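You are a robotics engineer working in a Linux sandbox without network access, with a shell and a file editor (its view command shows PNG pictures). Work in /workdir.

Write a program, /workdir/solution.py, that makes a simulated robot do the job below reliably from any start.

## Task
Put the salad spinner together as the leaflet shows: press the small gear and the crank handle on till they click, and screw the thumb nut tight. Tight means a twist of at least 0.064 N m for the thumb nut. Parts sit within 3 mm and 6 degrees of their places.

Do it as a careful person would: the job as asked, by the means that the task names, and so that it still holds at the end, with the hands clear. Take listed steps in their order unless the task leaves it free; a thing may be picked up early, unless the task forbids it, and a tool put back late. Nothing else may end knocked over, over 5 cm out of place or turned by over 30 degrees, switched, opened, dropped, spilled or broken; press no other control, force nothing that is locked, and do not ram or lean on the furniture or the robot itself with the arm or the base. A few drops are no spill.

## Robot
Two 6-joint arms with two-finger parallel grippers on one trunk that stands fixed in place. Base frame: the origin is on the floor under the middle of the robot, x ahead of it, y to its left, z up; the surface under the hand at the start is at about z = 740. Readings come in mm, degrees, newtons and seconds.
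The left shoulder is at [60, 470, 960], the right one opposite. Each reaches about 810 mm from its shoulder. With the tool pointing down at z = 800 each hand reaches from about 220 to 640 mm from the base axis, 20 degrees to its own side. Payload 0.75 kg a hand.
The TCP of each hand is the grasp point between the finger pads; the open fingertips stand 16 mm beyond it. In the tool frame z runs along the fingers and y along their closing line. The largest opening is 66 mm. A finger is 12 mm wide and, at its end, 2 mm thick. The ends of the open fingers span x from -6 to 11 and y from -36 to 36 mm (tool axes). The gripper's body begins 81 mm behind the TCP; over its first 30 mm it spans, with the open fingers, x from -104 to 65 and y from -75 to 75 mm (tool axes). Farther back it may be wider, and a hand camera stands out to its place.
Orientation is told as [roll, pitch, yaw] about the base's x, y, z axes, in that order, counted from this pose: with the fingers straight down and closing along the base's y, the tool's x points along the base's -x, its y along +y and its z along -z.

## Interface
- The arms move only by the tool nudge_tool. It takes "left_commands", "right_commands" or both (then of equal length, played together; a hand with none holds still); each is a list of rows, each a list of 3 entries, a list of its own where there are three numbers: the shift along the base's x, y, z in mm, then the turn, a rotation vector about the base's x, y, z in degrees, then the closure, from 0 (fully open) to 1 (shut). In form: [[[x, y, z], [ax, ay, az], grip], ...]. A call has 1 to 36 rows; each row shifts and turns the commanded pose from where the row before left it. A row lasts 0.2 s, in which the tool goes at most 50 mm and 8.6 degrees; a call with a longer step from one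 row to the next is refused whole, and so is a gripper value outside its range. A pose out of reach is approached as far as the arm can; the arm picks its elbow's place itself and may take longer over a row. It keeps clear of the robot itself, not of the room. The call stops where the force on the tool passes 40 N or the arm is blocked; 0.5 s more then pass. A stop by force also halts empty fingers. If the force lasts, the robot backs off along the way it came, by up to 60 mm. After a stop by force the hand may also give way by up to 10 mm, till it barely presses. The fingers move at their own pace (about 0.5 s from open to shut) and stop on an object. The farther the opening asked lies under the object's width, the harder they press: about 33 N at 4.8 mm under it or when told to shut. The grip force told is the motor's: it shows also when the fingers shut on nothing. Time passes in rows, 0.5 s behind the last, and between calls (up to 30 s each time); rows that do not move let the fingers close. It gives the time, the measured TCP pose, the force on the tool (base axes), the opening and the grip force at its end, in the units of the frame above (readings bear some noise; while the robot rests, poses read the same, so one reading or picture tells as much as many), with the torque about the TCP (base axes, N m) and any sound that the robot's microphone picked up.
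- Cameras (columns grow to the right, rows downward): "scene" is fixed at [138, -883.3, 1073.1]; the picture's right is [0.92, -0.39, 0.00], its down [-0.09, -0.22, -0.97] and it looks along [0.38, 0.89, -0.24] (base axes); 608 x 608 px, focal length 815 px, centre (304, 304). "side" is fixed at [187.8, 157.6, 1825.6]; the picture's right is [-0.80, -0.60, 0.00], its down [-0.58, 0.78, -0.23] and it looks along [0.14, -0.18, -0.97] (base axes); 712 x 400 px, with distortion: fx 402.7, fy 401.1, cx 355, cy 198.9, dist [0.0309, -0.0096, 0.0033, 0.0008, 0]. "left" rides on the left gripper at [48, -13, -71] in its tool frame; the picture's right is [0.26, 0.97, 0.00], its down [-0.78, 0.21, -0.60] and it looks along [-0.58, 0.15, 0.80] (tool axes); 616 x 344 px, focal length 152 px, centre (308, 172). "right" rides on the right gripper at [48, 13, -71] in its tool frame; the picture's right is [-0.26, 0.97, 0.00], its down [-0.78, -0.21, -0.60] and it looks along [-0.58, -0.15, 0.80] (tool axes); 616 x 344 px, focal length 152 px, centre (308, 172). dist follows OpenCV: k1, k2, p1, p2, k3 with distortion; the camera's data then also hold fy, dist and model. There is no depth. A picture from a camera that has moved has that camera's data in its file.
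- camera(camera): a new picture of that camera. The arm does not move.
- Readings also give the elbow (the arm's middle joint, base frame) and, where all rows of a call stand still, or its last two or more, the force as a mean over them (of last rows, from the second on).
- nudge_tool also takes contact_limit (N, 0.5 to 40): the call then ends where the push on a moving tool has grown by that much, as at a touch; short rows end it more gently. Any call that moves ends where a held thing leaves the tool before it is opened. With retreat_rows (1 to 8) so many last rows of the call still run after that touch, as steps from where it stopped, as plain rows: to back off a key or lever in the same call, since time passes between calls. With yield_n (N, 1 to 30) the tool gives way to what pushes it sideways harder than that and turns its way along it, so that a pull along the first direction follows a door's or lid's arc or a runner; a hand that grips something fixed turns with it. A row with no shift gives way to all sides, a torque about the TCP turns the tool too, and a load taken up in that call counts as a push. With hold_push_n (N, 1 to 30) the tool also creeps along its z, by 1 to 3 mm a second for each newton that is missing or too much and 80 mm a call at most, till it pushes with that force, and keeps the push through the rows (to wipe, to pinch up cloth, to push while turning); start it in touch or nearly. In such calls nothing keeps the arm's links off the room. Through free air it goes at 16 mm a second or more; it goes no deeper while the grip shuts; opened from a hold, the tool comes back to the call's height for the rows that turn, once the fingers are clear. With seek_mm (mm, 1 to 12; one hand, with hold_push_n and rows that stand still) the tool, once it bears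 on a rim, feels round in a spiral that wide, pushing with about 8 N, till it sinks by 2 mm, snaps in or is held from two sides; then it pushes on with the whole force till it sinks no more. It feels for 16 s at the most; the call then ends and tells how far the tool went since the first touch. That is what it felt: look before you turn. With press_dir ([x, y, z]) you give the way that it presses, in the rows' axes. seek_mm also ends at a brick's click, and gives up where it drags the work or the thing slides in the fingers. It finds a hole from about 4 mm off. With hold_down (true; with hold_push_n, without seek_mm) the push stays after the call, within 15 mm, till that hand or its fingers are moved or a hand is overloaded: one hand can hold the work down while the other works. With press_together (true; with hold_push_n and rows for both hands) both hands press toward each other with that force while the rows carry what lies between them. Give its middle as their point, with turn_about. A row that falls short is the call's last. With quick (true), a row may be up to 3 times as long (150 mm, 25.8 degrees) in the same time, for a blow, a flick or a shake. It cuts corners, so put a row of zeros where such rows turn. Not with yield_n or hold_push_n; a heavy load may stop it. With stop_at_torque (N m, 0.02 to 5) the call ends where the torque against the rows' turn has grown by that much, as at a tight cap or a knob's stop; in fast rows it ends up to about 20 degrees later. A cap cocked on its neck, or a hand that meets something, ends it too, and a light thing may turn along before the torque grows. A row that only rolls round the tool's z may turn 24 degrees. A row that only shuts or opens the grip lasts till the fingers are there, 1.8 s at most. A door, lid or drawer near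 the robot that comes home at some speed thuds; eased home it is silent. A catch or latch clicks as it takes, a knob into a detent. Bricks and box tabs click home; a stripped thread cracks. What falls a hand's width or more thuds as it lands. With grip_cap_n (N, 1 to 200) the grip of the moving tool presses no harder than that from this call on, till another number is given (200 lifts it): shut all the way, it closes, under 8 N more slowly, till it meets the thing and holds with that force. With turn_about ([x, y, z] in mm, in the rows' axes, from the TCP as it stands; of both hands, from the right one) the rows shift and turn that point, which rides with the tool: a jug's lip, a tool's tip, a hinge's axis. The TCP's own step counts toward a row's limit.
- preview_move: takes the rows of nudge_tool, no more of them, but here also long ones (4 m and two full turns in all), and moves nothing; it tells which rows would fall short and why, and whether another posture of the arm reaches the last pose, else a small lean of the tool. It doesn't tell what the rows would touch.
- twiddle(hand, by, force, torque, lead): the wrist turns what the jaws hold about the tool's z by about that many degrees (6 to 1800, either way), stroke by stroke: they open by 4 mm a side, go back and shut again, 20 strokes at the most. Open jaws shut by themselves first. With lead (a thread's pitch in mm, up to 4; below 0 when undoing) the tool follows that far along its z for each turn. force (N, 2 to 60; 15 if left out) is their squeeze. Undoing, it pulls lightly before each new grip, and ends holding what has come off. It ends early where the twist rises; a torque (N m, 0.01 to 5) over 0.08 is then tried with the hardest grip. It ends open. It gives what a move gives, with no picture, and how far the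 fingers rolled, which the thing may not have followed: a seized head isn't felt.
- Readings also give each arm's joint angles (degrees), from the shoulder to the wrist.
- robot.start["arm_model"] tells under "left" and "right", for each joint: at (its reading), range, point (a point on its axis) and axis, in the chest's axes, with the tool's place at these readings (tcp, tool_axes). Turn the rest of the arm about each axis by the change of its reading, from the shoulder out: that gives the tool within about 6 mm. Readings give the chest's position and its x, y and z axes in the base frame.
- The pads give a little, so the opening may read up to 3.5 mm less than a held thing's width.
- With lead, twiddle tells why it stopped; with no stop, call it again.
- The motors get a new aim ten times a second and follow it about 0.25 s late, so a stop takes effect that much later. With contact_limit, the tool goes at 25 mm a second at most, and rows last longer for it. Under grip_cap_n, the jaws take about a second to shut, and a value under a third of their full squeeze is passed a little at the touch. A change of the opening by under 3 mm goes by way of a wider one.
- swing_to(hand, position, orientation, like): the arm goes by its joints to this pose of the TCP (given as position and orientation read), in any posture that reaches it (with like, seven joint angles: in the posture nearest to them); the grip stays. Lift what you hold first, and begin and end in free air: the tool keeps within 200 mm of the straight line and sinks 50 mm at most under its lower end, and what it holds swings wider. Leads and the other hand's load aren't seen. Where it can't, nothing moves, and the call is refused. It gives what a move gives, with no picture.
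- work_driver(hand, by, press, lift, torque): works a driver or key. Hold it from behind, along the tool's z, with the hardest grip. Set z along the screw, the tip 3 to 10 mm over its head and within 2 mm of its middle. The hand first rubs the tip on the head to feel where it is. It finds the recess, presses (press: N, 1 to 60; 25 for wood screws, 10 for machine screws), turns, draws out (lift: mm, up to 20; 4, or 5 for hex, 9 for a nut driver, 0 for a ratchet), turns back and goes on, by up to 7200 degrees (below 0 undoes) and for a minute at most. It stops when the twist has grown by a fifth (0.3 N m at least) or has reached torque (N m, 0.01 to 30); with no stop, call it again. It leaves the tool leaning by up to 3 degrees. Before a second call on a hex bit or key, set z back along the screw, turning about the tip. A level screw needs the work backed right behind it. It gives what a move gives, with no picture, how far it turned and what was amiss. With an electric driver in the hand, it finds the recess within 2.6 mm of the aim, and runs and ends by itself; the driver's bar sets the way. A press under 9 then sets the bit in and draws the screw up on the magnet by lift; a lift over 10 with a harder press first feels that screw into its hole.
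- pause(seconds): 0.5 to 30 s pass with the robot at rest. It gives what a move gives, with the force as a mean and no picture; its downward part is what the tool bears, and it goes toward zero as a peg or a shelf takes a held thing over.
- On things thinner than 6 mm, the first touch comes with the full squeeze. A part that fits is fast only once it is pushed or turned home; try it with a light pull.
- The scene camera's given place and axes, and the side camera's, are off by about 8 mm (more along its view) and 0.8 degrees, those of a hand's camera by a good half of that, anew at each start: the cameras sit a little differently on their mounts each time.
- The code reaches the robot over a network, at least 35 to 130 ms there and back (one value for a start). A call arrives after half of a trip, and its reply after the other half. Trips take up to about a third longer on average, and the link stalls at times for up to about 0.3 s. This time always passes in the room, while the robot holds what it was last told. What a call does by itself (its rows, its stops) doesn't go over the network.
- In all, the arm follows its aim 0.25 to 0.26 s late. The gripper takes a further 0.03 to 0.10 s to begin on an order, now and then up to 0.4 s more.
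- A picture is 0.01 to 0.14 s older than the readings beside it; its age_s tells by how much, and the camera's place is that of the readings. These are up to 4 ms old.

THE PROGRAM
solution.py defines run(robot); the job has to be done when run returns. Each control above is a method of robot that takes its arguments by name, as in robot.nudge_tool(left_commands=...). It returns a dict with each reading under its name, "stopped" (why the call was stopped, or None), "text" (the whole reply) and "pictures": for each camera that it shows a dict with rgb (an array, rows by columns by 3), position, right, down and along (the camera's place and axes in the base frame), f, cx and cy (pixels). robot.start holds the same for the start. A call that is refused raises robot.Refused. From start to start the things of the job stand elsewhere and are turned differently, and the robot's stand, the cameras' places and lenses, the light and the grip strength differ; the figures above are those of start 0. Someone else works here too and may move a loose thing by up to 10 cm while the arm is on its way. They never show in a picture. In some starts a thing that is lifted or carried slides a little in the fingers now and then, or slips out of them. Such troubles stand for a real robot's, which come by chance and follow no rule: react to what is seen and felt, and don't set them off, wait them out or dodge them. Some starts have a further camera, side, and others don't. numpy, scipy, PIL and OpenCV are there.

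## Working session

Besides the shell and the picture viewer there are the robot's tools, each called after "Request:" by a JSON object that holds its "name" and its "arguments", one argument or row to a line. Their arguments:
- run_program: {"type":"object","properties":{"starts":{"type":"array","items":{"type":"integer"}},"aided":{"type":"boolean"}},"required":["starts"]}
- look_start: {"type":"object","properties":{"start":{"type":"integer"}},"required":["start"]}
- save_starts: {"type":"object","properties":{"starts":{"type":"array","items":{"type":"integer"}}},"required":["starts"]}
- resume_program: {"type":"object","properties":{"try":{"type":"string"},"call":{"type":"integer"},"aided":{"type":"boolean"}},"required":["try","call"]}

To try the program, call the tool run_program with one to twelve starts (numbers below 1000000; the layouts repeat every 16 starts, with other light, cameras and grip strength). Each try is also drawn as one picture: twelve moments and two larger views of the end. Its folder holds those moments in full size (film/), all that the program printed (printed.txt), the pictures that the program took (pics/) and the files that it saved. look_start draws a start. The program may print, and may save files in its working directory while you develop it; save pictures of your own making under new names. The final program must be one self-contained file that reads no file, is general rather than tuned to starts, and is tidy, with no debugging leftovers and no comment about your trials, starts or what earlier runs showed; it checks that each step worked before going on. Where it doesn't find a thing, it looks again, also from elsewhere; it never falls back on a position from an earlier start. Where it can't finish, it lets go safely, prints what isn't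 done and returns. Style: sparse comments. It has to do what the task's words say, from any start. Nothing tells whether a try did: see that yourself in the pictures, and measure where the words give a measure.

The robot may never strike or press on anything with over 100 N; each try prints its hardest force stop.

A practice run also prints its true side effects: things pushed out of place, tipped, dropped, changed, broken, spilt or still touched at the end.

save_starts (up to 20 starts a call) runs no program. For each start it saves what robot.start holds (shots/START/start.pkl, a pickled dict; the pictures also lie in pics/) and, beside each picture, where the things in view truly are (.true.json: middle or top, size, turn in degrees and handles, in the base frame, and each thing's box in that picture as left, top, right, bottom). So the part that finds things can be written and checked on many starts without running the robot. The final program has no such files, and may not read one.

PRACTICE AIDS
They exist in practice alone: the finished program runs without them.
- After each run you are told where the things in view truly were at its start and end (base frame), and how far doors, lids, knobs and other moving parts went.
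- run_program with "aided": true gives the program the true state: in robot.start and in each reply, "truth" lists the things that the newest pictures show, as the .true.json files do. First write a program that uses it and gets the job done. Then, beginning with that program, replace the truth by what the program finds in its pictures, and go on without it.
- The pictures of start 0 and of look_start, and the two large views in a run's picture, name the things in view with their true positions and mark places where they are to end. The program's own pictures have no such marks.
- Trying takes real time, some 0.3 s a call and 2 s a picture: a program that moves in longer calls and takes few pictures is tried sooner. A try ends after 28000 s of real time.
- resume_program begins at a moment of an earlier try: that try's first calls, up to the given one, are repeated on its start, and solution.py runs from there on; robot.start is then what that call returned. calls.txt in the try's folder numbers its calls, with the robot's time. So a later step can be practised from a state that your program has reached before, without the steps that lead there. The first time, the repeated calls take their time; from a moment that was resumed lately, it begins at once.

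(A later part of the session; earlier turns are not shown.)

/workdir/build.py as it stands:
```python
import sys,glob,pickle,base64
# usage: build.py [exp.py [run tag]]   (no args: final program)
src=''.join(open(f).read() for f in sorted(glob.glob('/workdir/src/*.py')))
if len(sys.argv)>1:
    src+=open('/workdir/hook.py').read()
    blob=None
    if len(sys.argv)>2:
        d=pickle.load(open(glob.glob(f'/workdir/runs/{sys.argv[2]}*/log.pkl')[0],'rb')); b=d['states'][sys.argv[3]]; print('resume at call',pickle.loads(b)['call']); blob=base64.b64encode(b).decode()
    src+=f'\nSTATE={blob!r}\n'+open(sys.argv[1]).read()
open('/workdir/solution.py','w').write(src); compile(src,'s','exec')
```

Request:
{"name": "run_program", "arguments": {
  "starts": [247,191,192,193,194,195,196,197,198,232,233,234],
  "aided": true
}}

```text
start 247: the program ran to its end; ended at 498 s after 415 calls; force stops 0; side effects: none; picture: runs/080_start247/film.png
truly, at the start (base frame, mm): spinner bowl middle [519.0, 132.0, 783.0], turned -84.0 degrees; spinner basket middle [428.0, 493.0, 776.0], turned -93.0 degrees; drive disc middle [574.0, 379.0, 766.0], turned -93.0 degrees; spinner lid middle [553.0, -98.0, 771.0], turned -92.0 degrees; crank wheel middle [390.0, -200.0, 762.0], turned 84.0 degrees; small gear middle [320.0, 231.0, 747.0], turned -152.0 degrees; thumb nut middle [347.0, -80.0, 751.0], turned 165.0 degrees; crank handle middle [604.0, -217.0, 759.0], turned 73.0 degrees; black parts tray middle [490.0, -141.0, 746.0], turned -92.0 degrees; grey parts tray middle [500.0, 439.0, 746.0], turned -93.0 degrees
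truly, at the end (base frame, mm): spinner bowl middle [356.0, 95.0, 783.0], turned -86.0 degrees; spinner basket middle [357.0, 95.0, 781.0], turned -150.0 degrees; drive disc middle [357.0, 95.0, 829.0], turned -100.0 degrees; spinner lid middle [358.0, 95.0, 847.0], turned -116.0 degrees; crank wheel middle [331.0, 41.0, 859.0], turned -116.0 degrees; small gear middle [357.0, 95.0, 848.0], turned -164.0 degrees; thumb nut middle [335.0, 49.0, 870.0], turned -134.0 degrees; crank handle middle [315.0, 7.0, 878.0], turned 110.0 degrees; grey parts tray middle [500.0, 439.0, 746.0], turned -93.0 degrees; black parts tray middle [490.0, -141.0, 746.0], turned -92.0 degrees; green napkin middle [498.0, -486.0, 758.0]
[]

start 191: the program ran to its end; ended at 486 s after 388 calls; force stops 0; side effects: none; picture: runs/080_start191/film.png
truly, at the start (base frame, mm): spinner bowl middle [512.0, 53.0, 783.0], turned 179.0 degrees; spinner basket middle [375.0, 384.0, 776.0], turned -96.0 degrees; drive disc middle [516.0, 264.0, 766.0], turned -96.0 degrees; spinner lid middle [491.0, -214.0, 771.0], turned -87.0 degrees; crank wheel middle [332.0, -299.0, 762.0], turned -51.0 degrees; small gear middle [510.0, -364.0, 751.0], turned 118.0 degrees; thumb nut middle [269.0, 54.0, 747.0], turned -4.0 degrees; crank handle middle [417.0, -396.0, 759.0], turned 115.0 degrees; black parts tray middle [432.0, -262.0, 746.0], turned -87.0 degrees; grey parts tray middle [444.0, 326.0, 746.0], turned -96.0 degrees
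truly, at the end (base frame, mm): spinner bowl middle [358.0, -5.0, 783.0], turned 175.0 degrees; spinner basket middle [358.0, -5.0, 781.0], turned -139.0 degrees; drive disc middle [358.0, -6.0, 829.0], turned -130.0 degrees; spinner lid middle [357.0, -6.0, 847.0], turned -128.0 degrees; crank wheel middle [319.0, -54.0, 859.0], turned -131.0 degrees; small gear middle [358.0, -6.0, 848.0], turned -138.0 degrees; thumb nut middle [326.0, -46.0, 870.0], turned -19.0 degrees; crank handle middle [294.0, -83.0, 878.0], turned -118.0 degrees; grey parts tray middle [444.0, 326.0, 746.0], turned -96.0 degrees; black parts tray middle [432.0, -262.0, 746.0], turned -87.0 degrees; green napkin middle [447.0, -586.0, 758.0]
[]

start 192: the program ran to its end; ended at 520 s after 450 calls; force stops 0; side effects: none; picture: runs/080_start192/film.png
truly, at the start (base frame, mm): spinner bowl middle [516.0, -26.0, 783.0], turned 6.0 degrees; spinner basket middle [367.0, 336.0, 776.0], turned -89.0 degrees; drive disc middle [521.0, 232.0, 766.0], turned -89.0 degrees; spinner lid middle [497.0, -257.0, 771.0], turned -91.0 degrees; crank wheel middle [304.0, -365.0, 762.0], turned 93.0 degrees; small gear middle [381.0, 18.0, 747.0], turned -8.0 degrees; thumb nut middle [266.0, 21.0, 747.0], turned -18.0 degrees; crank handle middle [389.0, -103.0, 755.0], turned -173.0 degrees; grey parts tray middle [443.0, 286.0, 746.0], turned -89.0 degrees; black parts tray middle [434.0, -301.0, 746.0], turned -91.0 degrees
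truly, at the end (base frame, mm): spinner bowl middle [372.0, 1.0, 783.0], turned 7.0 degrees; spinner basket middle [373.0, 0.0, 781.0], turned -122.0 degrees; drive disc middle [372.0, 0.0, 829.0], turned -121.0 degrees; spinner lid middle [371.0, -1.0, 847.0], turned -128.0 degrees; crank wheel middle [334.0, -48.0, 859.0], turned -131.0 degrees; small gear middle [372.0, 0.0, 848.0], turned 81.0 degrees; thumb nut middle [340.0, -41.0, 870.0], turned 17.0 degrees; crank handle middle [308.0, -77.0, 878.0], turned -163.0 degrees; black parts tray middle [434.0, -301.0, 746.0], turned -91.0 degrees; grey parts tray middle [443.0, 286.0, 746.0], turned -89.0 degrees; green napkin middle [447.0, -636.0, 758.0]
[]

start 193: the program ran to its end; ended at 468 s after 405 calls; force stops 0; side effects: none; picture: runs/080_start193/film.png
truly, at the start (base frame, mm): spinner bowl middle [465.0, 35.0, 783.0], turned -90.0 degrees; spinner basket middle [353.0, 382.0, 776.0], turned -89.0 degrees; drive disc middle [508.0, 280.0, 766.0], turned -89.0 degrees; spinner lid middle [502.0, -210.0, 771.0], turned -90.0 degrees; crank wheel middle [320.0, -308.0, 762.0], turned 27.0 degrees; small gear middle [314.0, -216.0, 751.0], turned -148.0 degrees; thumb nut middle [330.0, -71.0, 747.0], turned -135.0 degrees; crank handle middle [391.0, -416.0, 755.0], turned -20.0 degrees; grey parts tray middle [429.0, 334.0, 746.0], turned -89.0 degrees; black parts tray middle [440.0, -255.0, 746.0], turned -90.0 degrees
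truly, at the end (base frame, mm): spinner bowl middle [369.0, -3.0, 783.0], turned -91.0 degrees; spinner basket middle [369.0, -3.0, 781.0], turned -129.0 degrees; drive disc middle [369.0, -4.0, 829.0], turned -122.0 degrees; spinner lid middle [368.0, -4.0, 847.0], turned -132.0 degrees; crank wheel middle [328.0, -49.0, 859.0], turned -137.0 degrees; small gear middle [369.0, -4.0, 848.0], turned -36.0 degrees; thumb nut middle [334.0, -42.0, 870.0], turned -147.0 degrees; crank handle middle [299.0, -75.0, 878.0], turned 29.0 degrees; grey parts tray middle [429.0, 334.0, 746.0], turned -89.0 degrees; black parts tray middle [440.0, -255.0, 746.0], turned -90.0 degrees; green napkin middle [447.0, -586.0, 758.0]
[]

start 194: the program ran to its end; ended at 497 s after 412 calls; force stops 0; side effects: none; picture: runs/080_start194/film.png
truly, at the start (base frame, mm): spinner bowl middle [555.0, 84.0, 783.0], turned -99.0 degrees; spinner basket middle [423.0, 420.0, 776.0], turned -88.0 degrees; drive disc middle [580.0, 321.0, 766.0], turned -88.0 degrees; spinner lid middle [552.0, -160.0, 771.0], turned -90.0 degrees; crank wheel middle [388.0, -316.0, 762.0], turned -17.0 degrees; small gear middle [365.0, 28.0, 747.0], turned -134.0 degrees; thumb nut middle [291.0, -65.0, 747.0], turned 2.0 degrees; crank handle middle [290.0, -222.0, 755.0], turned -103.0 degrees; grey parts tray middle [500.0, 373.0, 746.0], turned -88.0 degrees; black parts tray middle [490.0, -205.0, 746.0], turned -90.0 degrees
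truly, at the end (base frame, mm): spinner bowl middle [362.0, 31.0, 783.0], turned -96.0 degrees; spinner basket middle [363.0, 31.0, 781.0], turned -131.0 degrees; drive disc middle [363.0, 30.0, 829.0], turned -122.0 degrees; spinner lid middle [362.0, 30.0, 847.0], turned -133.0 degrees; crank wheel middle [321.0, -14.0, 859.0], turned -135.0 degrees; small gear middle [363.0, 30.0, 848.0], turned -76.0 degrees; thumb nut middle [328.0, -8.0, 870.0], turned 59.0 degrees; crank handle middle [294.0, -41.0, 878.0], turned -89.0 degrees; grey parts tray middle [500.0, 373.0, 746.0], turned -88.0 degrees; black parts tray middle [490.0, -205.0, 746.0], turned -90.0 degrees; green napkin middle [497.0, -536.0, 758.0]
[]

start 195: the program ran to its end; ended at 433 s after 379 calls; force stops 0; side effects: none; picture: runs/080_start195/film.png
truly, at the start (base frame, mm): spinner bowl middle [445.0, 73.0, 783.0], turned -105.0 degrees; spinner basket middle [426.0, 444.0, 776.0], turned -98.0 degrees; drive disc middle [562.0, 318.0, 766.0], turned -98.0 degrees; spinner lid middle [552.0, -160.0, 771.0], turned -90.0 degrees; crank wheel middle [377.0, -290.0, 762.0], turned 84.0 degrees; small gear middle [423.0, -117.0, 751.0], turned 126.0 degrees; thumb nut middle [516.0, -333.0, 751.0], turned -117.0 degrees; crank handle middle [560.0, -287.0, 759.0], turned 79.0 degrees; black parts tray middle [490.0, -205.0, 746.0], turned -90.0 degrees; grey parts tray middle [493.0, 384.0, 746.0], turned -98.0 degrees; green napkin middle [497.0, -536.0, 758.0]
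truly, at the end (base frame, mm): spinner bowl middle [357.0, 33.0, 783.0], turned -106.0 degrees; spinner basket middle [357.0, 33.0, 781.0], turned -149.0 degrees; drive disc middle [357.0, 32.0, 829.0], turned -131.0 degrees; spinner lid middle [357.0, 32.0, 847.0], turned -130.0 degrees; crank wheel middle [319.0, -14.0, 859.0], turned -129.0 degrees; small gear middle [357.0, 32.0, 848.0], turned 124.0 degrees; thumb nut middle [325.0, -7.0, 870.0], turned -151.0 degrees; crank handle middle [295.0, -44.0, 878.0], turned 120.0 degrees; grey parts tray middle [493.0, 384.0, 746.0], turned -98.0 degrees; black parts tray middle [490.0, -205.0, 746.0], turned -90.0 degrees; green napkin middle [497.0, -536.0, 758.0]
[]

start 196: the program ran to its end; ended at 461 s after 392 calls; force stops 0; side effects: none; picture: runs/080_start196/film.png
truly, at the start (base frame, mm): spinner bowl middle [420.0, -29.0, 783.0], turned 83.0 degrees; spinner basket middle [429.0, 288.0, 776.0], turned -89.0 degrees; drive disc middle [584.0, 187.0, 766.0], turned -89.0 degrees; spinner lid middle [552.0, -310.0, 771.0], turned -90.0 degrees; crank wheel middle [372.0, -429.0, 762.0], turned 149.0 degrees; small gear middle [306.0, -170.0, 747.0], turned -55.0 degrees; thumb nut middle [422.0, -301.0, 751.0], turned -22.0 degrees; crank handle middle [334.0, -263.0, 759.0], turned -91.0 degrees; black parts tray middle [490.0, -355.0, 746.0], turned -90.0 degrees; grey parts tray middle [505.0, 240.0, 746.0], turned -89.0 degrees
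truly, at the end (base frame, mm): spinner bowl middle [361.0, -4.0, 783.0], turned 87.0 degrees; spinner basket middle [361.0, -4.0, 781.0], turned -117.0 degrees; drive disc middle [361.0, -3.0, 829.0], turned -115.0 degrees; spinner lid middle [362.0, -2.0, 847.0], turned -128.0 degrees; crank wheel middle [325.0, -50.0, 859.0], turned -125.0 degrees; small gear middle [361.0, -3.0, 848.0], turned -27.0 degrees; thumb nut middle [330.0, -42.0, 870.0], turned 6.0 degrees; crank handle middle [303.0, -81.0, 878.0], turned -90.0 degrees; black parts tray middle [490.0, -355.0, 746.0], turned -90.0 degrees; grey parts tray middle [505.0, 240.0, 746.0], turned -89.0 degrees
[]

start 197: the program ran to its end; ended at 502 s after 421 calls; force stops 0; side effects: none; picture: runs/080_start197/film.png
truly, at the start (base frame, mm): spinner bowl middle [515.0, -15.0, 783.0], turned -90.0 degrees; spinner basket middle [440.0, 305.0, 776.0], turned -93.0 degrees; drive disc middle [586.0, 192.0, 766.0], turned -93.0 degrees; spinner lid middle [552.0, -260.0, 771.0], turned -90.0 degrees; crank wheel middle [382.0, -359.0, 762.0], turned -7.0 degrees; small gear middle [365.0, 42.0, 747.0], turned 97.0 degrees; thumb nut middle [377.0, -127.0, 747.0], turned 94.0 degrees; crank handle middle [333.0, -274.0, 759.0], turned 179.0 degrees; black parts tray middle [490.0, -305.0, 746.0], turned -90.0 degrees; grey parts tray middle [511.0, 251.0, 746.0], turned -93.0 degrees
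truly, at the end (base frame, mm): spinner bowl middle [356.0, 2.0, 783.0], turned -90.0 degrees; spinner basket middle [357.0, 1.0, 781.0], turned -128.0 degrees; drive disc middle [357.0, 2.0, 829.0], turned -83.0 degrees; spinner lid middle [356.0, 2.0, 847.0], turned -129.0 degrees; crank wheel middle [317.0, -44.0, 859.0], turned -136.0 degrees; small gear middle [357.0, 2.0, 848.0], turned 118.0 degrees; thumb nut middle [324.0, -38.0, 870.0], turned 67.0 degrees; crank handle middle [290.0, -71.0, 878.0], turned -148.0 degrees; black parts tray middle [490.0, -305.0, 746.0], turned -90.0 degrees; grey parts tray middle [511.0, 251.0, 746.0], turned -93.0 degrees; green napkin middle [497.0, -636.0, 758.0]
[]

start 198: the program ran to its end; ended at 478 s after 398 calls; force stops 0; side effects: none; picture: runs/080_start198/film.png
truly, at the start (base frame, mm): spinner bowl middle [438.0, 41.0, 783.0], turned -95.0 degrees; spinner basket middle [481.0, 384.0, 776.0], turned -93.0 degrees; drive disc middle [628.0, 270.0, 766.0], turned -93.0 degrees; spinner lid middle [612.0, -194.0, 772.0], turned -179.0 degrees; crank wheel middle [548.0, -439.0, 759.0], turned 70.0 degrees; small gear middle [413.0, -134.0, 751.0], turned 110.0 degrees; thumb nut middle [470.0, -276.0, 751.0], turned 93.0 degrees; crank handle middle [489.0, -140.0, 759.0], turned 122.0 degrees; black parts tray middle [544.0, -255.0, 746.0], turned -90.0 degrees
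truly, at the end (base frame, mm): spinner bowl middle [406.0, -8.0, 783.0], turned -99.0 degrees; spinner basket middle [406.0, -7.0, 781.0], turned -135.0 degrees; drive disc middle [405.0, -8.0, 829.0], turned -131.0 degrees; spinner lid middle [405.0, -9.0, 847.0], turned -144.0 degrees; crank wheel middle [356.0, -44.0, 859.0], turned -147.0 degrees; small gear middle [405.0, -8.0, 848.0], turned 121.0 degrees; thumb nut middle [364.0, -39.0, 870.0], turned 117.0 degrees; crank handle middle [324.0, -65.0, 878.0], turned 51.0 degrees; black parts tray middle [548.0, -258.0, 746.0], turned -90.0 degrees; grey parts tray middle [553.0, 330.0, 746.0], turned -93.0 degrees; green napkin middle [547.0, -586.0, 758.0]
[]

start 232: the program ran to its end; ended at 487 s after 399 calls; force stops 0; side effects: none; picture: runs/080_start232/film.png
truly, at the start (base frame, mm): spinner bowl middle [522.0, -18.0, 783.0], turned -84.0 degrees; spinner basket middle [434.0, 330.0, 776.0], turned -91.0 degrees; drive disc middle [585.0, 223.0, 766.0], turned -91.0 degrees; spinner lid middle [540.0, -243.0, 771.0], turned -86.0 degrees; crank wheel middle [370.0, -371.0, 762.0], turned -131.0 degrees; small gear middle [370.0, 37.0, 747.0], turned 30.0 degrees; thumb nut middle [547.0, -378.0, 751.0], turned -62.0 degrees; crank handle middle [477.0, -377.0, 759.0], turned -174.0 degrees; black parts tray middle [481.0, -291.0, 746.0], turned -86.0 degrees; green napkin middle [497.0, -636.0, 758.0]; grey parts tray middle [508.0, 279.0, 746.0], turned -91.0 degrees
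truly, at the end (base frame, mm): spinner bowl middle [375.0, -1.0, 783.0], turned -83.0 degrees; spinner basket middle [375.0, -1.0, 781.0], turned -127.0 degrees; drive disc middle [375.0, 0.0, 829.0], turned -124.0 degrees; spinner lid middle [376.0, 1.0, 847.0], turned -133.0 degrees; crank wheel middle [335.0, -44.0, 859.0], turned -131.0 degrees; small gear middle [375.0, 0.0, 848.0], turned 27.0 degrees; thumb nut middle [341.0, -37.0, 870.0], turned -24.0 degrees; crank handle middle [310.0, -73.0, 878.0], turned -130.0 degrees; black parts tray middle [481.0, -291.0, 746.0], turned -86.0 degrees; grey parts tray middle [508.0, 279.0, 746.0], turned -91.0 degrees; green napkin middle [497.0, -636.0, 758.0]
[]

start 233: the program ran to its end; ended at 478 s after 410 calls; force stops 0; side effects: none; picture: runs/080_start233/film.png
truly, at the start (base frame, mm): spinner bowl middle [465.0, 35.0, 783.0], turned -90.0 degrees; spinner basket middle [377.0, 353.0, 776.0], turned -93.0 degrees; drive disc middle [525.0, 240.0, 766.0], turned -93.0 degrees; spinner lid middle [516.0, -257.0, 771.0], turned 138.0 degrees; crank wheel middle [313.0, -335.0, 762.0], turned 134.0 degrees; small gear middle [505.0, -88.0, 747.0], turned -100.0 degrees; thumb nut middle [286.0, 12.0, 747.0], turned 60.0 degrees; crank handle middle [286.0, -138.0, 759.0], turned 164.0 degrees; black parts tray middle [440.0, -255.0, 746.0], turned -90.0 degrees; grey parts tray middle [450.0, 299.0, 746.0], turned -93.0 degrees
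truly, at the end (base frame, mm): spinner bowl middle [377.0, -4.0, 783.0], turned -85.0 degrees; spinner basket middle [377.0, -4.0, 781.0], turned -126.0 degrees; drive disc middle [376.0, -5.0, 829.0], turned -58.0 degrees; spinner lid middle [375.0, -5.0, 847.0], turned -132.0 degrees; crank wheel middle [334.0, -49.0, 859.0], turned -137.0 degrees; small gear middle [376.0, -5.0, 848.0], turned -130.0 degrees; thumb nut middle [341.0, -43.0, 870.0], turned 31.0 degrees; crank handle middle [306.0, -75.0, 878.0], turned 157.0 degrees; black parts tray middle [440.0, -255.0, 746.0], turned -90.0 degrees; grey parts tray middle [450.0, 299.0, 746.0], turned -93.0 degrees; green napkin middle [447.0, -586.0, 758.0]
[]

start 234: the program ran to its end; ended at 477 s after 411 calls; force stops 0; side effects: none; picture: runs/080_start234/film.png
truly, at the start (base frame, mm): spinner bowl middle [533.0, 49.0, 783.0], turned -77.0 degrees; spinner basket middle [426.0, 393.0, 776.0], turned -94.0 degrees; drive disc middle [571.0, 277.0, 766.0], turned -94.0 degrees; spinner lid middle [552.0, -210.0, 771.0], turned -90.0 degrees; crank wheel middle [381.0, -310.0, 762.0], turned 57.0 degrees; small gear middle [589.0, -342.0, 751.0], turned 129.0 degrees; thumb nut middle [316.0, 2.0, 747.0], turned 106.0 degrees; crank handle middle [347.0, -154.0, 759.0], turned -48.0 degrees; grey parts tray middle [497.0, 337.0, 746.0], turned -94.0 degrees; black parts tray middle [490.0, -255.0, 746.0], turned -90.0 degrees
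truly, at the end (base frame, mm): spinner bowl middle [359.0, -4.0, 783.0], turned -80.0 degrees; spinner basket middle [359.0, -4.0, 781.0], turned -140.0 degrees; drive disc middle [358.0, -5.0, 829.0], turned -67.0 degrees; spinner lid middle [358.0, -6.0, 847.0], turned -126.0 degrees; crank wheel middle [322.0, -54.0, 859.0], turned -130.0 degrees; small gear middle [358.0, -5.0, 848.0], turned 170.0 degrees; thumb nut middle [328.0, -47.0, 870.0], turned 91.0 degrees; crank handle middle [297.0, -84.0, 878.0], turned -7.0 degrees; grey parts tray middle [497.0, 337.0, 746.0], turned -94.0 degrees; black parts tray middle [490.0, -255.0, 746.0], turned -90.0 degrees; green napkin middle [498.0, -586.0, 758.0]
[]
```

```bash
cd /workdir && cp -r src src_080 && cat sm.py t97.py fin.py | head -70; python3 t97.py 080; python3 fin.py 080; python3 sm.py 080 | cut -c1-220
```

```text
import sys,glob,re
# short summary of runs: sm.py 031
for d in sorted(glob.glob(f'/workdir/runs/{sys.argv[1]}*/')):
    print('#####',d); L=open((glob.glob(d+'trace.txt') or [d+'printed.txt'])[0]).read().splitlines(); dips=0
    for l in L:
        if ' dip:' in l: dips+=1
        if l.startswith('=='): print(l.split()[1]+'@'+l.split()[4]+'/'+str(dips),end=' '); dips=0
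        if re.search(r'Trouble|BLOCKED.*,\d\d+\.\d$|MOVED|search|NOT DONE|Traceback|Error|heard: (?!snap)|stopped(?!.*torque)|False',l): print('\n',l[:170])
    print()
import sys,glob,pickle,re,numpy as np
for tag in sys.argv[1:]:
  for d in sorted(glob.glob(f'/workdir/runs/{tag}*/')):
    T=open(d+'trace.txt').read()
    m=np.array(re.findall(r'roll: (\d+) tcp \S+ q6 (-?\d+) T([-\d.]+) F(-?\d+)',T),float)
    if not len(m): print(d[-13:],'no nut'); continue
    big=m[m[:,0]>100]; small=m[m[:,0]<5]; free=np.median(big[:-1,2])
    print(d[-13:],'strokes',len(big),'free %.2f'%free,'stop %.2f'%(big[-1,2]-free),'twists',np.round(small[:,2]-free,2).tolist(),'snaps',T.count('snap'),set(re.findall(r'heard: (.*)',T))-{'snap'} or '')
import sys,glob,pickle,numpy as np
np.set_printoptions(precision=1,suppress=True,linewidth=200)
for tag in sys.argv[1:]:
  for d in sorted(glob.glob(f'/workdir/runs/{tag}*/')):
    L=pickle.load(open(d+'log.pkl','rb'))['log']; T={}
    for n,k,r in L:
        for t in r.get('truth',[]): T[t['name'].split()[-1]]=t
    c=lambda n:np.array(T[n]['centre'][:2])
    print(d[-12:],' '.join(f"{n}{c(n)-c('bowl')} z{T[n]['foot_top_z'][0]} t{T[n].get('tilt')}" for n in('basket','disc','lid','gear')), [ (T[n]['foot_top_z'][0],T[n].get('tilt')) for n in ('wheel','nut','handle')])
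print(T['lid'])
080_start191/ strokes 8 free 0.02 stop -0.03 twists [0.12, 0.14, 0.19] snaps 2 
080_start192/ strokes 8 free 0.03 stop -0.05 twists [0.08, 0.06, 0.06, 0.09, 0.08, 0.11, 0.15, 0.18] snaps 2 
080_start193/ strokes 8 free 0.04 stop -0.08 twists [0.1, 0.1, 0.17, 0.15] snaps 2 
080_start194/ strokes 8 free 0.00 stop -0.01 twists [0.14, 0.12, 0.13, 0.3] snaps 2 
080_start195/ strokes 8 free 0.02 stop -0.06 twists [0.08, 0.14, 0.14, 0.29] snaps 2 
080_start196/ strokes 8 free -0.01 stop -0.03 twists [0.16, 0.13, 0.29] snaps 2 
080_start197/ strokes 8 free 0.01 stop -0.05 twists [0.16, 0.14, 0.09, 0.13, 0.2] snaps 2 
080_start198/ strokes 8 free 0.02 stop -0.02 twists [0.11, 0.08, 0.16, 0.14, 0.19] snaps 2 
080_start232/ strokes 8 free 0.03 stop -0.04 twists [0.08, 0.09, 0.25] snaps 2 
080_start233/ strokes 8 free 0.00 stop 0.01 twists [0.18, 0.14, 0.13, 0.22] snaps 2 
080_start234/ strokes 8 free 0.02 stop -0.06 twists [0.12, 0.19, 0.21] snaps 2 
080_start247/ strokes 8 free 0.02 stop -0.05 twists [0.14, 0.18] snaps 2 
80_start191/ basket[0. 0.] z749.0 t0 disc[ 0. -1.] z807.0 t0 lid[-1. -1.] z820.0 t0 gear[ 0. -1.] z841.0 t0 [(841.0, 0), (863.0, 0), (863.0, 0)]
80_start192/ basket[ 1. -1.] z749.0 t0 disc[ 0. -1.] z807.0 t0 lid[-1. -2.] z820.0 t0 gear[ 0. -1.] z841.0 t0 [(841.0, 0), (863.0, 0), (863.0, 0)]
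80_start193/ basket[0. 0.] z749.0 t0 disc[ 0. -1.] z807.0 t0 lid[-1. -1.] z820.0 t0 gear[ 0. -1.] z841.0 t0 [(841.0, 0), (863.0, 0), (863.0, 0)]
80_start194/ basket[1. 0.] z749.0 t0 disc[ 1. -1.] z807.0 t0 lid[ 0. -1.] z820.0 t0 gear[ 1. -1.] z841.0 t0 [(841.0, 0), (863.0, 0), (863.0, 0)]
80_start195/ basket[0. 0.] z749.0 t0 disc[ 0. -1.] z807.0 t0 lid[ 0. -1.] z820.0 t0 gear[ 0. -1.] z841.0 t0 [(841.0, 0), (863.0, 0), (863.0, 0)]
80_start196/ basket[0. 0.] z749.0 t0 disc[0. 1.] z807.0 t0 lid[1. 2.] z820.0 t0 gear[0. 1.] z841.0 t0 [(841.0, 0), (863.0, 0), (863.0, 0)]
80_start197/ basket[ 1. -1.] z749.0 t0 disc[1. 0.] z807.0 t0 lid[0. 0.] z820.0 t0 gear[1. 0.] z841.0 t0 [(841.0, 0), (863.0, 0), (863.0, 0)]
80_start198/ basket[0. 1.] z749.0 t0 disc[-1.  0.] z807.0 t0 lid[-1. -1.] z820.0 t0 gear[-1.  0.] z841.0 t0 [(841.0, 0), (863.0, 0), (863.0, 0)]
80_start232/ basket[0. 0.] z749.0 t0 disc[0. 1.] z807.0 t0 lid[1. 2.] z820.0 t0 gear[0. 1.] z841.0 t0 [(841.0, 0), (863.0, 0), (863.0, 0)]
80_start233/ basket[0. 0.] z749.0 t0 disc[-1. -1.] z807.0 t0 lid[-2. -1.] z820.0 t0 gear[-1. -1.] z841.0 t0 [(841.0, 0), (863.0, 0), (863.0, 0)]
80_start234/ basket[0. 0.] z749.0 t0 disc[-1. -1.] z807.0 t0 lid[-1. -2.] z820.0 t0 gear[-1. -1.] z841.0 t0 [(841.0, 0), (863.0, 0), (863.0, 0)]
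80_start247/ basket[1. 0.] z749.0 t0 disc[1. 0.] z807.0 t0 lid[2. 0.] z820.0 t0 gear[1. 0.] z841.0 t0 [(841.0, 0), (863.0, 0), (863.0, 0)]
{'name': 'spinner lid', 'centre': [358.0, 95.0, 847.0], 'size': [182.0, 182.0, 54.0], 'yaw': -116.0, 'tilt': 0, 'foot_top_z': [820.0, 874.0]}
##### /workdir/runs/080_start191/
0@21/0 1@71/0 2@108/1 3@142/1 4@186/1 5@186/0 6@216/1 7@256/1 8@290/1 9@348/0 10@348/0 11@386/1 
##### /workdir/runs/080_start192/
0@21/0 1@109/0 2@148/1 3@184/1 4@225/1 5@225/0 6@268/2 7@304/1 8@340/1 9@403/0 10@403/0 
  430 press_on_pin: False
11@448/2 
##### /workdir/runs/080_start193/
0@21/0 1@77/0 2@116/1 3@159/1 4@199/1 5@199/0 6@229/1 7@275/2 8@308/1 9@369/0 10@369/0 11@403/1 
##### /workdir/runs/080_start194/
0@21/0 1@94/0 2@134/1 3@168/1 4@208/1 5@208/0 6@240/1 7@278/1 8@314/1 9@375/0 10@375/0 11@410/1 
##### /workdir/runs/080_start195/
0@21/0 1@45/0 2@86/1 3@119/1 4@164/1 5@164/0 6@211/2 7@249/1 8@282/1 9@342/0 10@342/0 11@377/1 
##### /workdir/runs/080_start196/
0@21/0 1@64/0 2@106/1 3@140/1 4@185/1 5@185/0 6@216/1 7@253/1 8@291/1 9@351/0 10@351/0 11@390/1 
##### /workdir/runs/080_start197/
0@21/0 1@85/0 2@126/1 3@161/1 4@202/1 5@202/0 6@233/1 7@274/1 8@321/2 9@381/0 10@381/0 11@419/1 
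##### /workdir/runs/080_start198/
0@22/0 1@84/0 2@121/1 3@156/1 4@199/1 5@199/0 6@228/1 7@263/1 8@300/1 9@363/0 10@363/0 11@396/1 
##### /workdir/runs/080_start232/
0@22/0 1@68/0 2@112/1 3@148/1 4@193/1 5@193/0 6@226/1 7@266/1 8@299/1 9@358/0 10@358/0 11@397/1 
##### /workdir/runs/080_start233/
0@21/0 1@92/0 2@130/1 3@168/1 4@211/1 5@211/0 6@251/2 7@286/1 8@318/1 9@377/0 10@377/0 11@408/1 
##### /workdir/runs/080_start234/
0@21/0 1@93/0 2@135/1 3@172/1 4@214/1 5@214/0 6@243/1 7@282/1 8@313/1 9@371/0 10@371/0 11@409/1 
##### /workdir/runs/080_start247/
0@21/0 1@92/0 2@132/1 3@168/1 4@210/1 5@210/0 6@244/1 7@282/1 8@316/1 9@376/0 10@376/0 11@413/1 
```

```bash
cd /workdir && python3 build.py && awk 'length>120' solution.py && python3 -m pyflakes solution.py; cp solution.py solution_081.py; wc -l solution.py
```

```text
1739 solution.py
python3.13: No module named pyflakes
```

Request:
{"name": "run_program", "arguments": {
  "starts": [248,249,250,251,252,253,254,255,256,257,262,263]
}}

```text
start 248: the program ran to its end; ended at 476 s after 401 calls; force stops 0; side effects: none; picture: runs/081_start248/film.png
truly, at the start (base frame, mm): spinner bowl middle [522.0, -18.0, 783.0], turned -84.0 degrees; spinner basket middle [433.0, 330.0, 776.0], turned -91.0 degrees; drive disc middle [585.0, 223.0, 766.0], turned -91.0 degrees; spinner lid middle [540.0, -242.0, 771.0], turned -86.0 degrees; crank wheel middle [370.0, -371.0, 762.0], turned -131.0 degrees; small gear middle [370.0, 37.0, 747.0], turned 30.0 degrees; thumb nut middle [547.0, -378.0, 751.0], turned -62.0 degrees; crank handle middle [477.0, -376.0, 759.0], turned -174.0 degrees; black parts tray middle [481.0, -291.0, 746.0], turned -86.0 degrees; grey parts tray middle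 [508.0, 279.0, 746.0], turned -91.0 degrees
truly, at the end (base frame, mm): spinner bowl middle [381.0, -5.0, 783.0], turned -83.0 degrees; spinner basket middle [381.0, -5.0, 781.0], turned -127.0 degrees; drive disc middle [380.0, -5.0, 829.0], turned -129.0 degrees; spinner lid middle [380.0, -6.0, 847.0], turned -130.0 degrees; crank wheel middle [342.0, -52.0, 859.0], turned -124.0 degrees; small gear middle [380.0, -5.0, 848.0], turned 49.0 degrees; thumb nut middle [347.0, -45.0, 870.0], turned -21.0 degrees; crank handle middle [320.0, -84.0, 878.0], turned -130.0 degrees; black parts tray middle [481.0, -291.0, 746.0], turned -86.0 degrees; grey parts tray middle [508.0, 279.0, 746.0], turned -91.0 degrees; green napkin middle [498.0, -636.0, 758.0]
The salad spinner is put together.

start 249: the program ran to its end; ended at 491 s after 412 calls; force stops 0; side effects: none; picture: runs/081_start249/film.png
truly, at the start (base frame, mm): spinner bowl middle [465.0, 35.0, 783.0], turned -90.0 degrees; spinner basket middle [377.0, 353.0, 776.0], turned -93.0 degrees; drive disc middle [525.0, 240.0, 766.0], turned -93.0 degrees; spinner lid middle [516.0, -257.0, 771.0], turned 138.0 degrees; crank wheel middle [313.0, -335.0, 762.0], turned 134.0 degrees; small gear middle [505.0, -88.0, 747.0], turned -100.0 degrees; thumb nut middle [286.0, 12.0, 747.0], turned 60.0 degrees; crank handle middle [286.0, -138.0, 759.0], turned 164.0 degrees; black parts tray middle [440.0, -255.0, 746.0], turned -90.0 degrees; grey parts tray middle [450.0, 299.0, 746.0], turned -93.0 degrees
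truly, at the end (base frame, mm): spinner bowl middle [369.0, 2.0, 783.0], turned -89.0 degrees; spinner basket middle [368.0, 2.0, 781.0], turned -127.0 degrees; drive disc middle [368.0, 1.0, 829.0], turned -126.0 degrees; spinner lid middle [367.0, 1.0, 847.0], turned -135.0 degrees; crank wheel middle [325.0, -42.0, 859.0], turned -137.0 degrees; small gear middle [368.0, 1.0, 848.0], turned -137.0 degrees; thumb nut middle [332.0, -35.0, 870.0], turned 39.0 degrees; crank handle middle [297.0, -68.0, 878.0], turned 169.0 degrees; black parts tray middle [440.0, -255.0, 746.0], turned -90.0 degrees; grey parts tray middle [450.0, 299.0, 746.0], turned -93.0 degrees; green napkin middle [447.0, -586.0, 758.0]
The salad spinner is put together.

start 250: the program ran to its end; ended at 487 s after 413 calls; force stops 0; side effects: none; picture: runs/081_start250/film.png
truly, at the start (base frame, mm): spinner bowl middle [533.0, 48.0, 783.0], turned -77.0 degrees; spinner basket middle [426.0, 393.0, 776.0], turned -94.0 degrees; drive disc middle [571.0, 276.0, 766.0], turned -94.0 degrees; spinner lid middle [552.0, -210.0, 771.0], turned -90.0 degrees; crank wheel middle [381.0, -310.0, 762.0], turned 57.0 degrees; small gear middle [589.0, -342.0, 751.0], turned 129.0 degrees; thumb nut middle [316.0, 2.0, 747.0], turned 106.0 degrees; crank handle middle [347.0, -154.0, 759.0], turned -48.0 degrees; grey parts tray middle [497.0, 337.0, 746.0], turned -94.0 degrees; black parts tray middle [490.0, -255.0, 746.0], turned -90.0 degrees
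truly, at the end (base frame, mm): spinner bowl middle [343.0, 32.0, 783.0], turned -80.0 degrees; spinner basket middle [344.0, 32.0, 781.0], turned -139.0 degrees; drive disc middle [344.0, 33.0, 829.0], turned -132.0 degrees; spinner lid middle [345.0, 34.0, 847.0], turned -125.0 degrees; crank wheel middle [311.0, -16.0, 859.0], turned -126.0 degrees; small gear middle [344.0, 33.0, 848.0], turned 165.0 degrees; thumb nut middle [316.0, -8.0, 870.0], turned 102.0 degrees; crank handle middle [288.0, -47.0, 878.0], turned 6.0 degrees; grey parts tray middle [497.0, 337.0, 746.0], turned -94.0 degrees; black parts tray middle [490.0, -255.0, 746.0], turned -90.0 degrees; green napkin middle [497.0, -586.0, 758.0]
The salad spinner is put together.

start 251: the program ran to its end; ended at 491 s after 428 calls; force stops 0; side effects: none; picture: runs/081_start251/film.png
truly, at the start (base frame, mm): spinner bowl middle [343.0, -57.0, 783.0], turned -102.0 degrees; spinner basket middle [352.0, 271.0, 776.0], turned -88.0 degrees; drive disc middle [509.0, 172.0, 766.0], turned -88.0 degrees; spinner lid middle [501.0, -305.0, 771.0], turned -93.0 degrees; crank wheel middle [324.0, -265.0, 762.0], turned -66.0 degrees; small gear middle [552.0, 4.0, 747.0], turned 43.0 degrees; thumb nut middle [491.0, -523.0, 747.0], turned 169.0 degrees; crank handle middle [523.0, -93.0, 755.0], turned -150.0 degrees; grey parts tray middle [429.0, 224.0, 746.0], turned -88.0 degrees; black parts tray middle [436.0, -347.0, 746.0], turned -93.0 degrees
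truly, at the end (base frame, mm): spinner bowl middle [356.0, -22.0, 783.0], turned -99.0 degrees; spinner basket middle [357.0, -23.0, 781.0], turned -111.0 degrees; drive disc middle [358.0, -23.0, 829.0], turned -110.0 degrees; spinner lid middle [359.0, -22.0, 847.0], turned -130.0 degrees; crank wheel middle [320.0, -68.0, 859.0], turned -128.0 degrees; small gear middle [358.0, -23.0, 848.0], turned 33.0 degrees; thumb nut middle [326.0, -61.0, 870.0], turned 147.0 degrees; crank handle middle [296.0, -99.0, 878.0], turned -132.0 degrees; black parts tray middle [436.0, -347.0, 746.0], turned -93.0 degrees; grey parts tray middle [429.0, 223.0, 746.0], turned -88.0 degrees; green napkin middle [447.0, -686.0, 758.0]
The salad spinner is put together.

start 252: the program ran to its end; ended at 486 s after 416 calls; force stops 0; side effects: none; picture: runs/081_start252/film.png
truly, at the start (base frame, mm): spinner bowl middle [576.0, -24.0, 783.0], turned 76.0 degrees; spinner basket middle [411.0, 311.0, 776.0], turned -84.0 degrees; drive disc middle [575.0, 224.0, 766.0], turned -84.0 degrees; spinner lid middle [572.0, -279.0, 772.0], turned 64.0 degrees; crank wheel middle [395.0, -374.0, 762.0], turned -90.0 degrees; small gear middle [349.0, 4.0, 747.0], turned -31.0 degrees; thumb nut middle [298.0, -390.0, 747.0], turned 70.0 degrees; crank handle middle [297.0, -229.0, 755.0], turned -166.0 degrees; black parts tray middle [490.0, -305.0, 746.0], turned -90.0 degrees; grey parts tray middle [491.0, 270.0, 746.0], turned -84.0 degrees
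truly, at the end (base frame, mm): spinner bowl middle [366.0, 5.0, 783.0], turned 77.0 degrees; spinner basket middle [367.0, 5.0, 781.0], turned -115.0 degrees; drive disc middle [367.0, 4.0, 829.0], turned -108.0 degrees; spinner lid middle [367.0, 3.0, 847.0], turned -132.0 degrees; crank wheel middle [325.0, -40.0, 859.0], turned -141.0 degrees; small gear middle [367.0, 4.0, 848.0], turned -26.0 degrees; thumb nut middle [332.0, -34.0, 870.0], turned 121.0 degrees; crank handle middle [295.0, -64.0, 878.0], turned -133.0 degrees; black parts tray middle [490.0, -305.0, 746.0], turned -90.0 degrees; grey parts tray middle [491.0, 270.0, 746.0], turned -84.0 degrees; green napkin middle [498.0, -636.0, 758.0]
Trouble: the wheel sits askew in the fingers.
The salad spinner is put together.

start 253: the program ran to its end; ended at 490 s after 410 calls; force stops 0; side effects: none; picture: runs/081_start253/film.png
truly, at the start (base frame, mm): spinner bowl middle [514.0, 110.0, 783.0], turned 91.0 degrees; spinner basket middle [355.0, 461.0, 776.0], turned -89.0 degrees; drive disc middle [510.0, 360.0, 766.0], turned -89.0 degrees; spinner lid middle [502.0, -110.0, 771.0], turned -90.0 degrees; crank wheel middle [367.0, -273.0, 762.0], turned -96.0 degrees; small gear middle [300.0, -42.0, 751.0], turned -7.0 degrees; thumb nut middle [538.0, -237.0, 751.0], turned 136.0 degrees; crank handle middle [286.0, -175.0, 759.0], turned -105.0 degrees; black parts tray middle [440.0, -155.0, 746.0], turned -90.0 degrees
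truly, at the end (base frame, mm): spinner bowl middle [347.0, 82.0, 783.0], turned 91.0 degrees; spinner basket middle [348.0, 82.0, 781.0], turned -139.0 degrees; drive disc middle [348.0, 82.0, 829.0], turned -125.0 degrees; spinner lid middle [348.0, 81.0, 847.0], turned -118.0 degrees; crank wheel middle [320.0, 28.0, 859.0], turned -121.0 degrees; small gear middle [348.0, 82.0, 848.0], turned 31.0 degrees; thumb nut middle [324.0, 36.0, 870.0], turned 170.0 degrees; crank handle middle [300.0, -5.0, 878.0], turned -116.0 degrees; grey parts tray middle [431.0, 413.0, 746.0], turned -89.0 degrees; black parts tray middle [444.0, -153.0, 746.0], turned -91.0 degrees; green napkin middle [447.0, -486.0, 758.0]
The salad spinner is put together.

start 254: the program ran to its end; ended at 463 s after 382 calls; force stops 0; side effects: none; picture: runs/081_start254/film.png
truly, at the start (base frame, mm): spinner bowl middle [486.0, 50.0, 783.0], turned -173.0 degrees; spinner basket middle [475.0, 373.0, 776.0], turned -84.0 degrees; drive disc middle [638.0, 285.0, 766.0], turned -84.0 degrees; spinner lid middle [606.0, -231.0, 771.0], turned -85.0 degrees; crank wheel middle [445.0, -325.0, 762.0], turned -90.0 degrees; small gear middle [446.0, -80.0, 747.0], turned 88.0 degrees; thumb nut middle [349.0, -287.0, 747.0], turned 167.0 degrees; crank handle middle [491.0, -450.0, 755.0], turned -14.0 degrees; grey parts tray middle [555.0, 331.0, 746.0], turned -84.0 degrees; black parts tray middle [540.0, -255.0, 746.0], turned -90.0 degrees
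truly, at the end (base frame, mm): spinner bowl middle [408.0, 3.0, 783.0], turned -172.0 degrees; spinner basket middle [408.0, 2.0, 781.0], turned -123.0 degrees; drive disc middle [408.0, 2.0, 829.0], turned -124.0 degrees; spinner lid middle [407.0, 1.0, 847.0], turned -117.0 degrees; crank wheel middle [380.0, -52.0, 859.0], turned -112.0 degrees; small gear middle [408.0, 2.0, 848.0], turned 61.0 degrees; thumb nut middle [384.0, -44.0, 870.0], turned -175.0 degrees; crank handle middle [366.0, -88.0, 878.0], turned 35.0 degrees; black parts tray middle [541.0, -254.0, 746.0], turned -90.0 degrees; grey parts tray middle [555.0, 331.0, 746.0], turned -84.0 degrees; green napkin middle [547.0, -586.0, 758.0]
The salad spinner is put together.

start 255: the program ran to its end; ended at 444 s after 377 calls; force stops 0; side effects: none; picture: runs/081_start255/film.png
truly, at the start (base frame, mm): spinner bowl middle [512.0, 53.0, 783.0], turned 179.0 degrees; spinner basket middle [375.0, 384.0, 776.0], turned -96.0 degrees; drive disc middle [516.0, 264.0, 766.0], turned -96.0 degrees; spinner lid middle [491.0, -214.0, 771.0], turned -87.0 degrees; crank wheel middle [332.0, -299.0, 762.0], turned -51.0 degrees; small gear middle [510.0, -364.0, 751.0], turned 118.0 degrees; thumb nut middle [269.0, 54.0, 747.0], turned -4.0 degrees; crank handle middle [417.0, -396.0, 759.0], turned 115.0 degrees; black parts tray middle [432.0, -262.0, 746.0], turned -87.0 degrees; grey parts tray middle [444.0, 326.0, 746.0], turned -96.0 degrees
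truly, at the end (base frame, mm): spinner bowl middle [363.0, -8.0, 783.0], turned 176.0 degrees; spinner basket middle [363.0, -8.0, 781.0], turned -137.0 degrees; drive disc middle [363.0, -7.0, 829.0], turned -138.0 degrees; spinner lid middle [364.0, -7.0, 847.0], turned -136.0 degrees; crank wheel middle [321.0, -48.0, 859.0], turned -139.0 degrees; small gear middle [363.0, -7.0, 848.0], turned 161.0 degrees; thumb nut middle [328.0, -42.0, 870.0], turned -29.0 degrees; crank handle middle [292.0, -74.0, 878.0], turned 83.0 degrees; grey parts tray middle [444.0, 326.0, 746.0], turned -96.0 degrees; black parts tray middle [432.0, -262.0, 746.0], turned -87.0 degrees; green napkin middle [447.0, -586.0, 758.0]
The salad spinner is put together.

start 256: the program ran to its end; ended at 530 s after 430 calls; force stops 0; side effects: none; picture: runs/081_start256/film.png
truly, at the start (base frame, mm): spinner bowl middle [516.0, -26.0, 783.0], turned 6.0 degrees; spinner basket middle [367.0, 336.0, 776.0], turned -89.0 degrees; drive disc middle [521.0, 232.0, 766.0], turned -89.0 degrees; spinner lid middle [497.0, -257.0, 771.0], turned -91.0 degrees; crank wheel middle [304.0, -365.0, 762.0], turned 93.0 degrees; small gear middle [381.0, 18.0, 747.0], turned -8.0 degrees; thumb nut middle [266.0, 21.0, 747.0], turned -18.0 degrees; crank handle middle [389.0, -103.0, 755.0], turned -173.0 degrees; black parts tray middle [434.0, -301.0, 746.0], turned -91.0 degrees; grey parts tray middle [443.0, 286.0, 746.0], turned -89.0 degrees
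truly, at the end (base frame, mm): spinner bowl middle [374.0, -1.0, 783.0], turned 7.0 degrees; spinner basket middle [375.0, -2.0, 781.0], turned -120.0 degrees; drive disc middle [375.0, -1.0, 829.0], turned -117.0 degrees; spinner lid middle [376.0, 0.0, 847.0], turned -128.0 degrees; crank wheel middle [338.0, -47.0, 859.0], turned -133.0 degrees; small gear middle [375.0, 0.0, 848.0], turned 53.0 degrees; thumb nut middle [344.0, -40.0, 870.0], turned 16.0 degrees; crank handle middle [312.0, -75.0, 878.0], turned -164.0 degrees; black parts tray middle [434.0, -300.0, 746.0], turned -91.0 degrees; grey parts tray middle [443.0, 286.0, 746.0], turned -89.0 degrees; green napkin middle [447.0, -636.0, 758.0]
The salad spinner is put together.

start 257: the program ran to its end; ended at 479 s after 405 calls; force stops 0; side effects: none; picture: runs/081_start257/film.png
truly, at the start (base frame, mm): spinner bowl middle [465.0, 35.0, 783.0], turned -90.0 degrees; spinner basket middle [353.0, 382.0, 776.0], turned -89.0 degrees; drive disc middle [508.0, 280.0, 766.0], turned -89.0 degrees; spinner lid middle [502.0, -210.0, 771.0], turned -90.0 degrees; crank wheel middle [320.0, -308.0, 762.0], turned 27.0 degrees; small gear middle [314.0, -216.0, 751.0], turned -148.0 degrees; thumb nut middle [330.0, -71.0, 747.0], turned -135.0 degrees; crank handle middle [391.0, -416.0, 755.0], turned -20.0 degrees; grey parts tray middle [429.0, 334.0, 746.0], turned -89.0 degrees; black parts tray middle [440.0, -255.0, 746.0], turned -90.0 degrees
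truly, at the end (base frame, mm): spinner bowl middle [372.0, -5.0, 783.0], turned -87.0 degrees; spinner basket middle [373.0, -6.0, 781.0], turned -124.0 degrees; drive disc middle [373.0, -6.0, 829.0], turned -115.0 degrees; spinner lid middle [374.0, -5.0, 847.0], turned -139.0 degrees; crank wheel middle [328.0, -44.0, 859.0], turned -148.0 degrees; small gear middle [373.0, -6.0, 848.0], turned -159.0 degrees; thumb nut middle [336.0, -39.0, 870.0], turned -151.0 degrees; crank handle middle [295.0, -64.0, 878.0], turned 39.0 degrees; grey parts tray middle [429.0, 334.0, 746.0], turned -89.0 degrees; black parts tray middle [440.0, -255.0, 746.0], turned -90.0 degrees; green napkin middle [447.0, -586.0, 758.0]
The salad spinner is put together.

start 262: the program ran to its end; ended at 451 s after 392 calls; force stops 0; side effects: none; picture: runs/081_start262/film.png
truly, at the start (base frame, mm): spinner bowl middle [438.0, 41.0, 783.0], turned -95.0 degrees; spinner basket middle [481.0, 384.0, 776.0], turned -93.0 degrees; drive disc middle [628.0, 270.0, 766.0], turned -93.0 degrees; spinner lid middle [612.0, -194.0, 772.0], turned -179.0 degrees; crank wheel middle [548.0, -439.0, 759.0], turned 70.0 degrees; small gear middle [413.0, -134.0, 751.0], turned 110.0 degrees; thumb nut middle [470.0, -276.0, 751.0], turned 93.0 degrees; crank handle middle [489.0, -140.0, 759.0], turned 122.0 degrees; black parts tray middle [544.0, -255.0, 746.0], turned -90.0 degrees; grey parts tray middle [553.0, 330.0, 746.0], turned -93.0 degrees
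truly, at the end (base frame, mm): spinner bowl middle [402.0, -6.0, 783.0], turned -97.0 degrees; spinner basket middle [402.0, -6.0, 781.0], turned -131.0 degrees; drive disc middle [402.0, -6.0, 829.0], turned -126.0 degrees; spinner lid middle [404.0, -6.0, 847.0], turned -149.0 degrees; crank wheel middle [352.0, -36.0, 859.0], turned -157.0 degrees; small gear middle [402.0, -6.0, 848.0], turned 96.0 degrees; thumb nut middle [360.0, -32.0, 870.0], turned 118.0 degrees; crank handle middle [316.0, -51.0, 878.0], turned 93.0 degrees; grey parts tray middle [553.0, 330.0, 746.0], turned -93.0 degrees; black parts tray middle [546.0, -256.0, 746.0], turned -90.0 degrees; green napkin middle [547.0, -586.0, 758.0]
The salad spinner is put together.

start 263: the program ran to its end; ended at 488 s after 396 calls; force stops 0; side effects: none; picture: runs/081_start263/film.png
truly, at the start (base frame, mm): spinner bowl middle [519.0, 132.0, 783.0], turned -84.0 degrees; spinner basket middle [428.0, 493.0, 776.0], turned -93.0 degrees; drive disc middle [574.0, 379.0, 766.0], turned -93.0 degrees; spinner lid middle [553.0, -98.0, 771.0], turned -92.0 degrees; crank wheel middle [390.0, -200.0, 762.0], turned 84.0 degrees; small gear middle [320.0, 231.0, 747.0], turned -152.0 degrees; thumb nut middle [347.0, -80.0, 751.0], turned 165.0 degrees; crank handle middle [604.0, -217.0, 759.0], turned 73.0 degrees; black parts tray middle [490.0, -141.0, 746.0], turned -92.0 degrees; grey parts tray middle [500.0, 439.0, 746.0], turned -93.0 degrees
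truly, at the end (base frame, mm): spinner bowl middle [362.0, 104.0, 783.0], turned -88.0 degrees; spinner basket middle [362.0, 103.0, 781.0], turned -148.0 degrees; drive disc middle [362.0, 102.0, 829.0], turned -132.0 degrees; spinner lid middle [361.0, 102.0, 847.0], turned -121.0 degrees; crank wheel middle [330.0, 50.0, 859.0], turned -123.0 degrees; small gear middle [362.0, 102.0, 848.0], turned -157.0 degrees; thumb nut middle [335.0, 58.0, 870.0], turned -140.0 degrees; crank handle middle [309.0, 18.0, 878.0], turned 110.0 degrees; grey parts tray middle [500.0, 439.0, 746.0], turned -93.0 degrees; black parts tray middle [490.0, -141.0, 746.0], turned -92.0 degrees; green napkin middle [498.0, -486.0, 758.0]
The salad spinner is put together.
```

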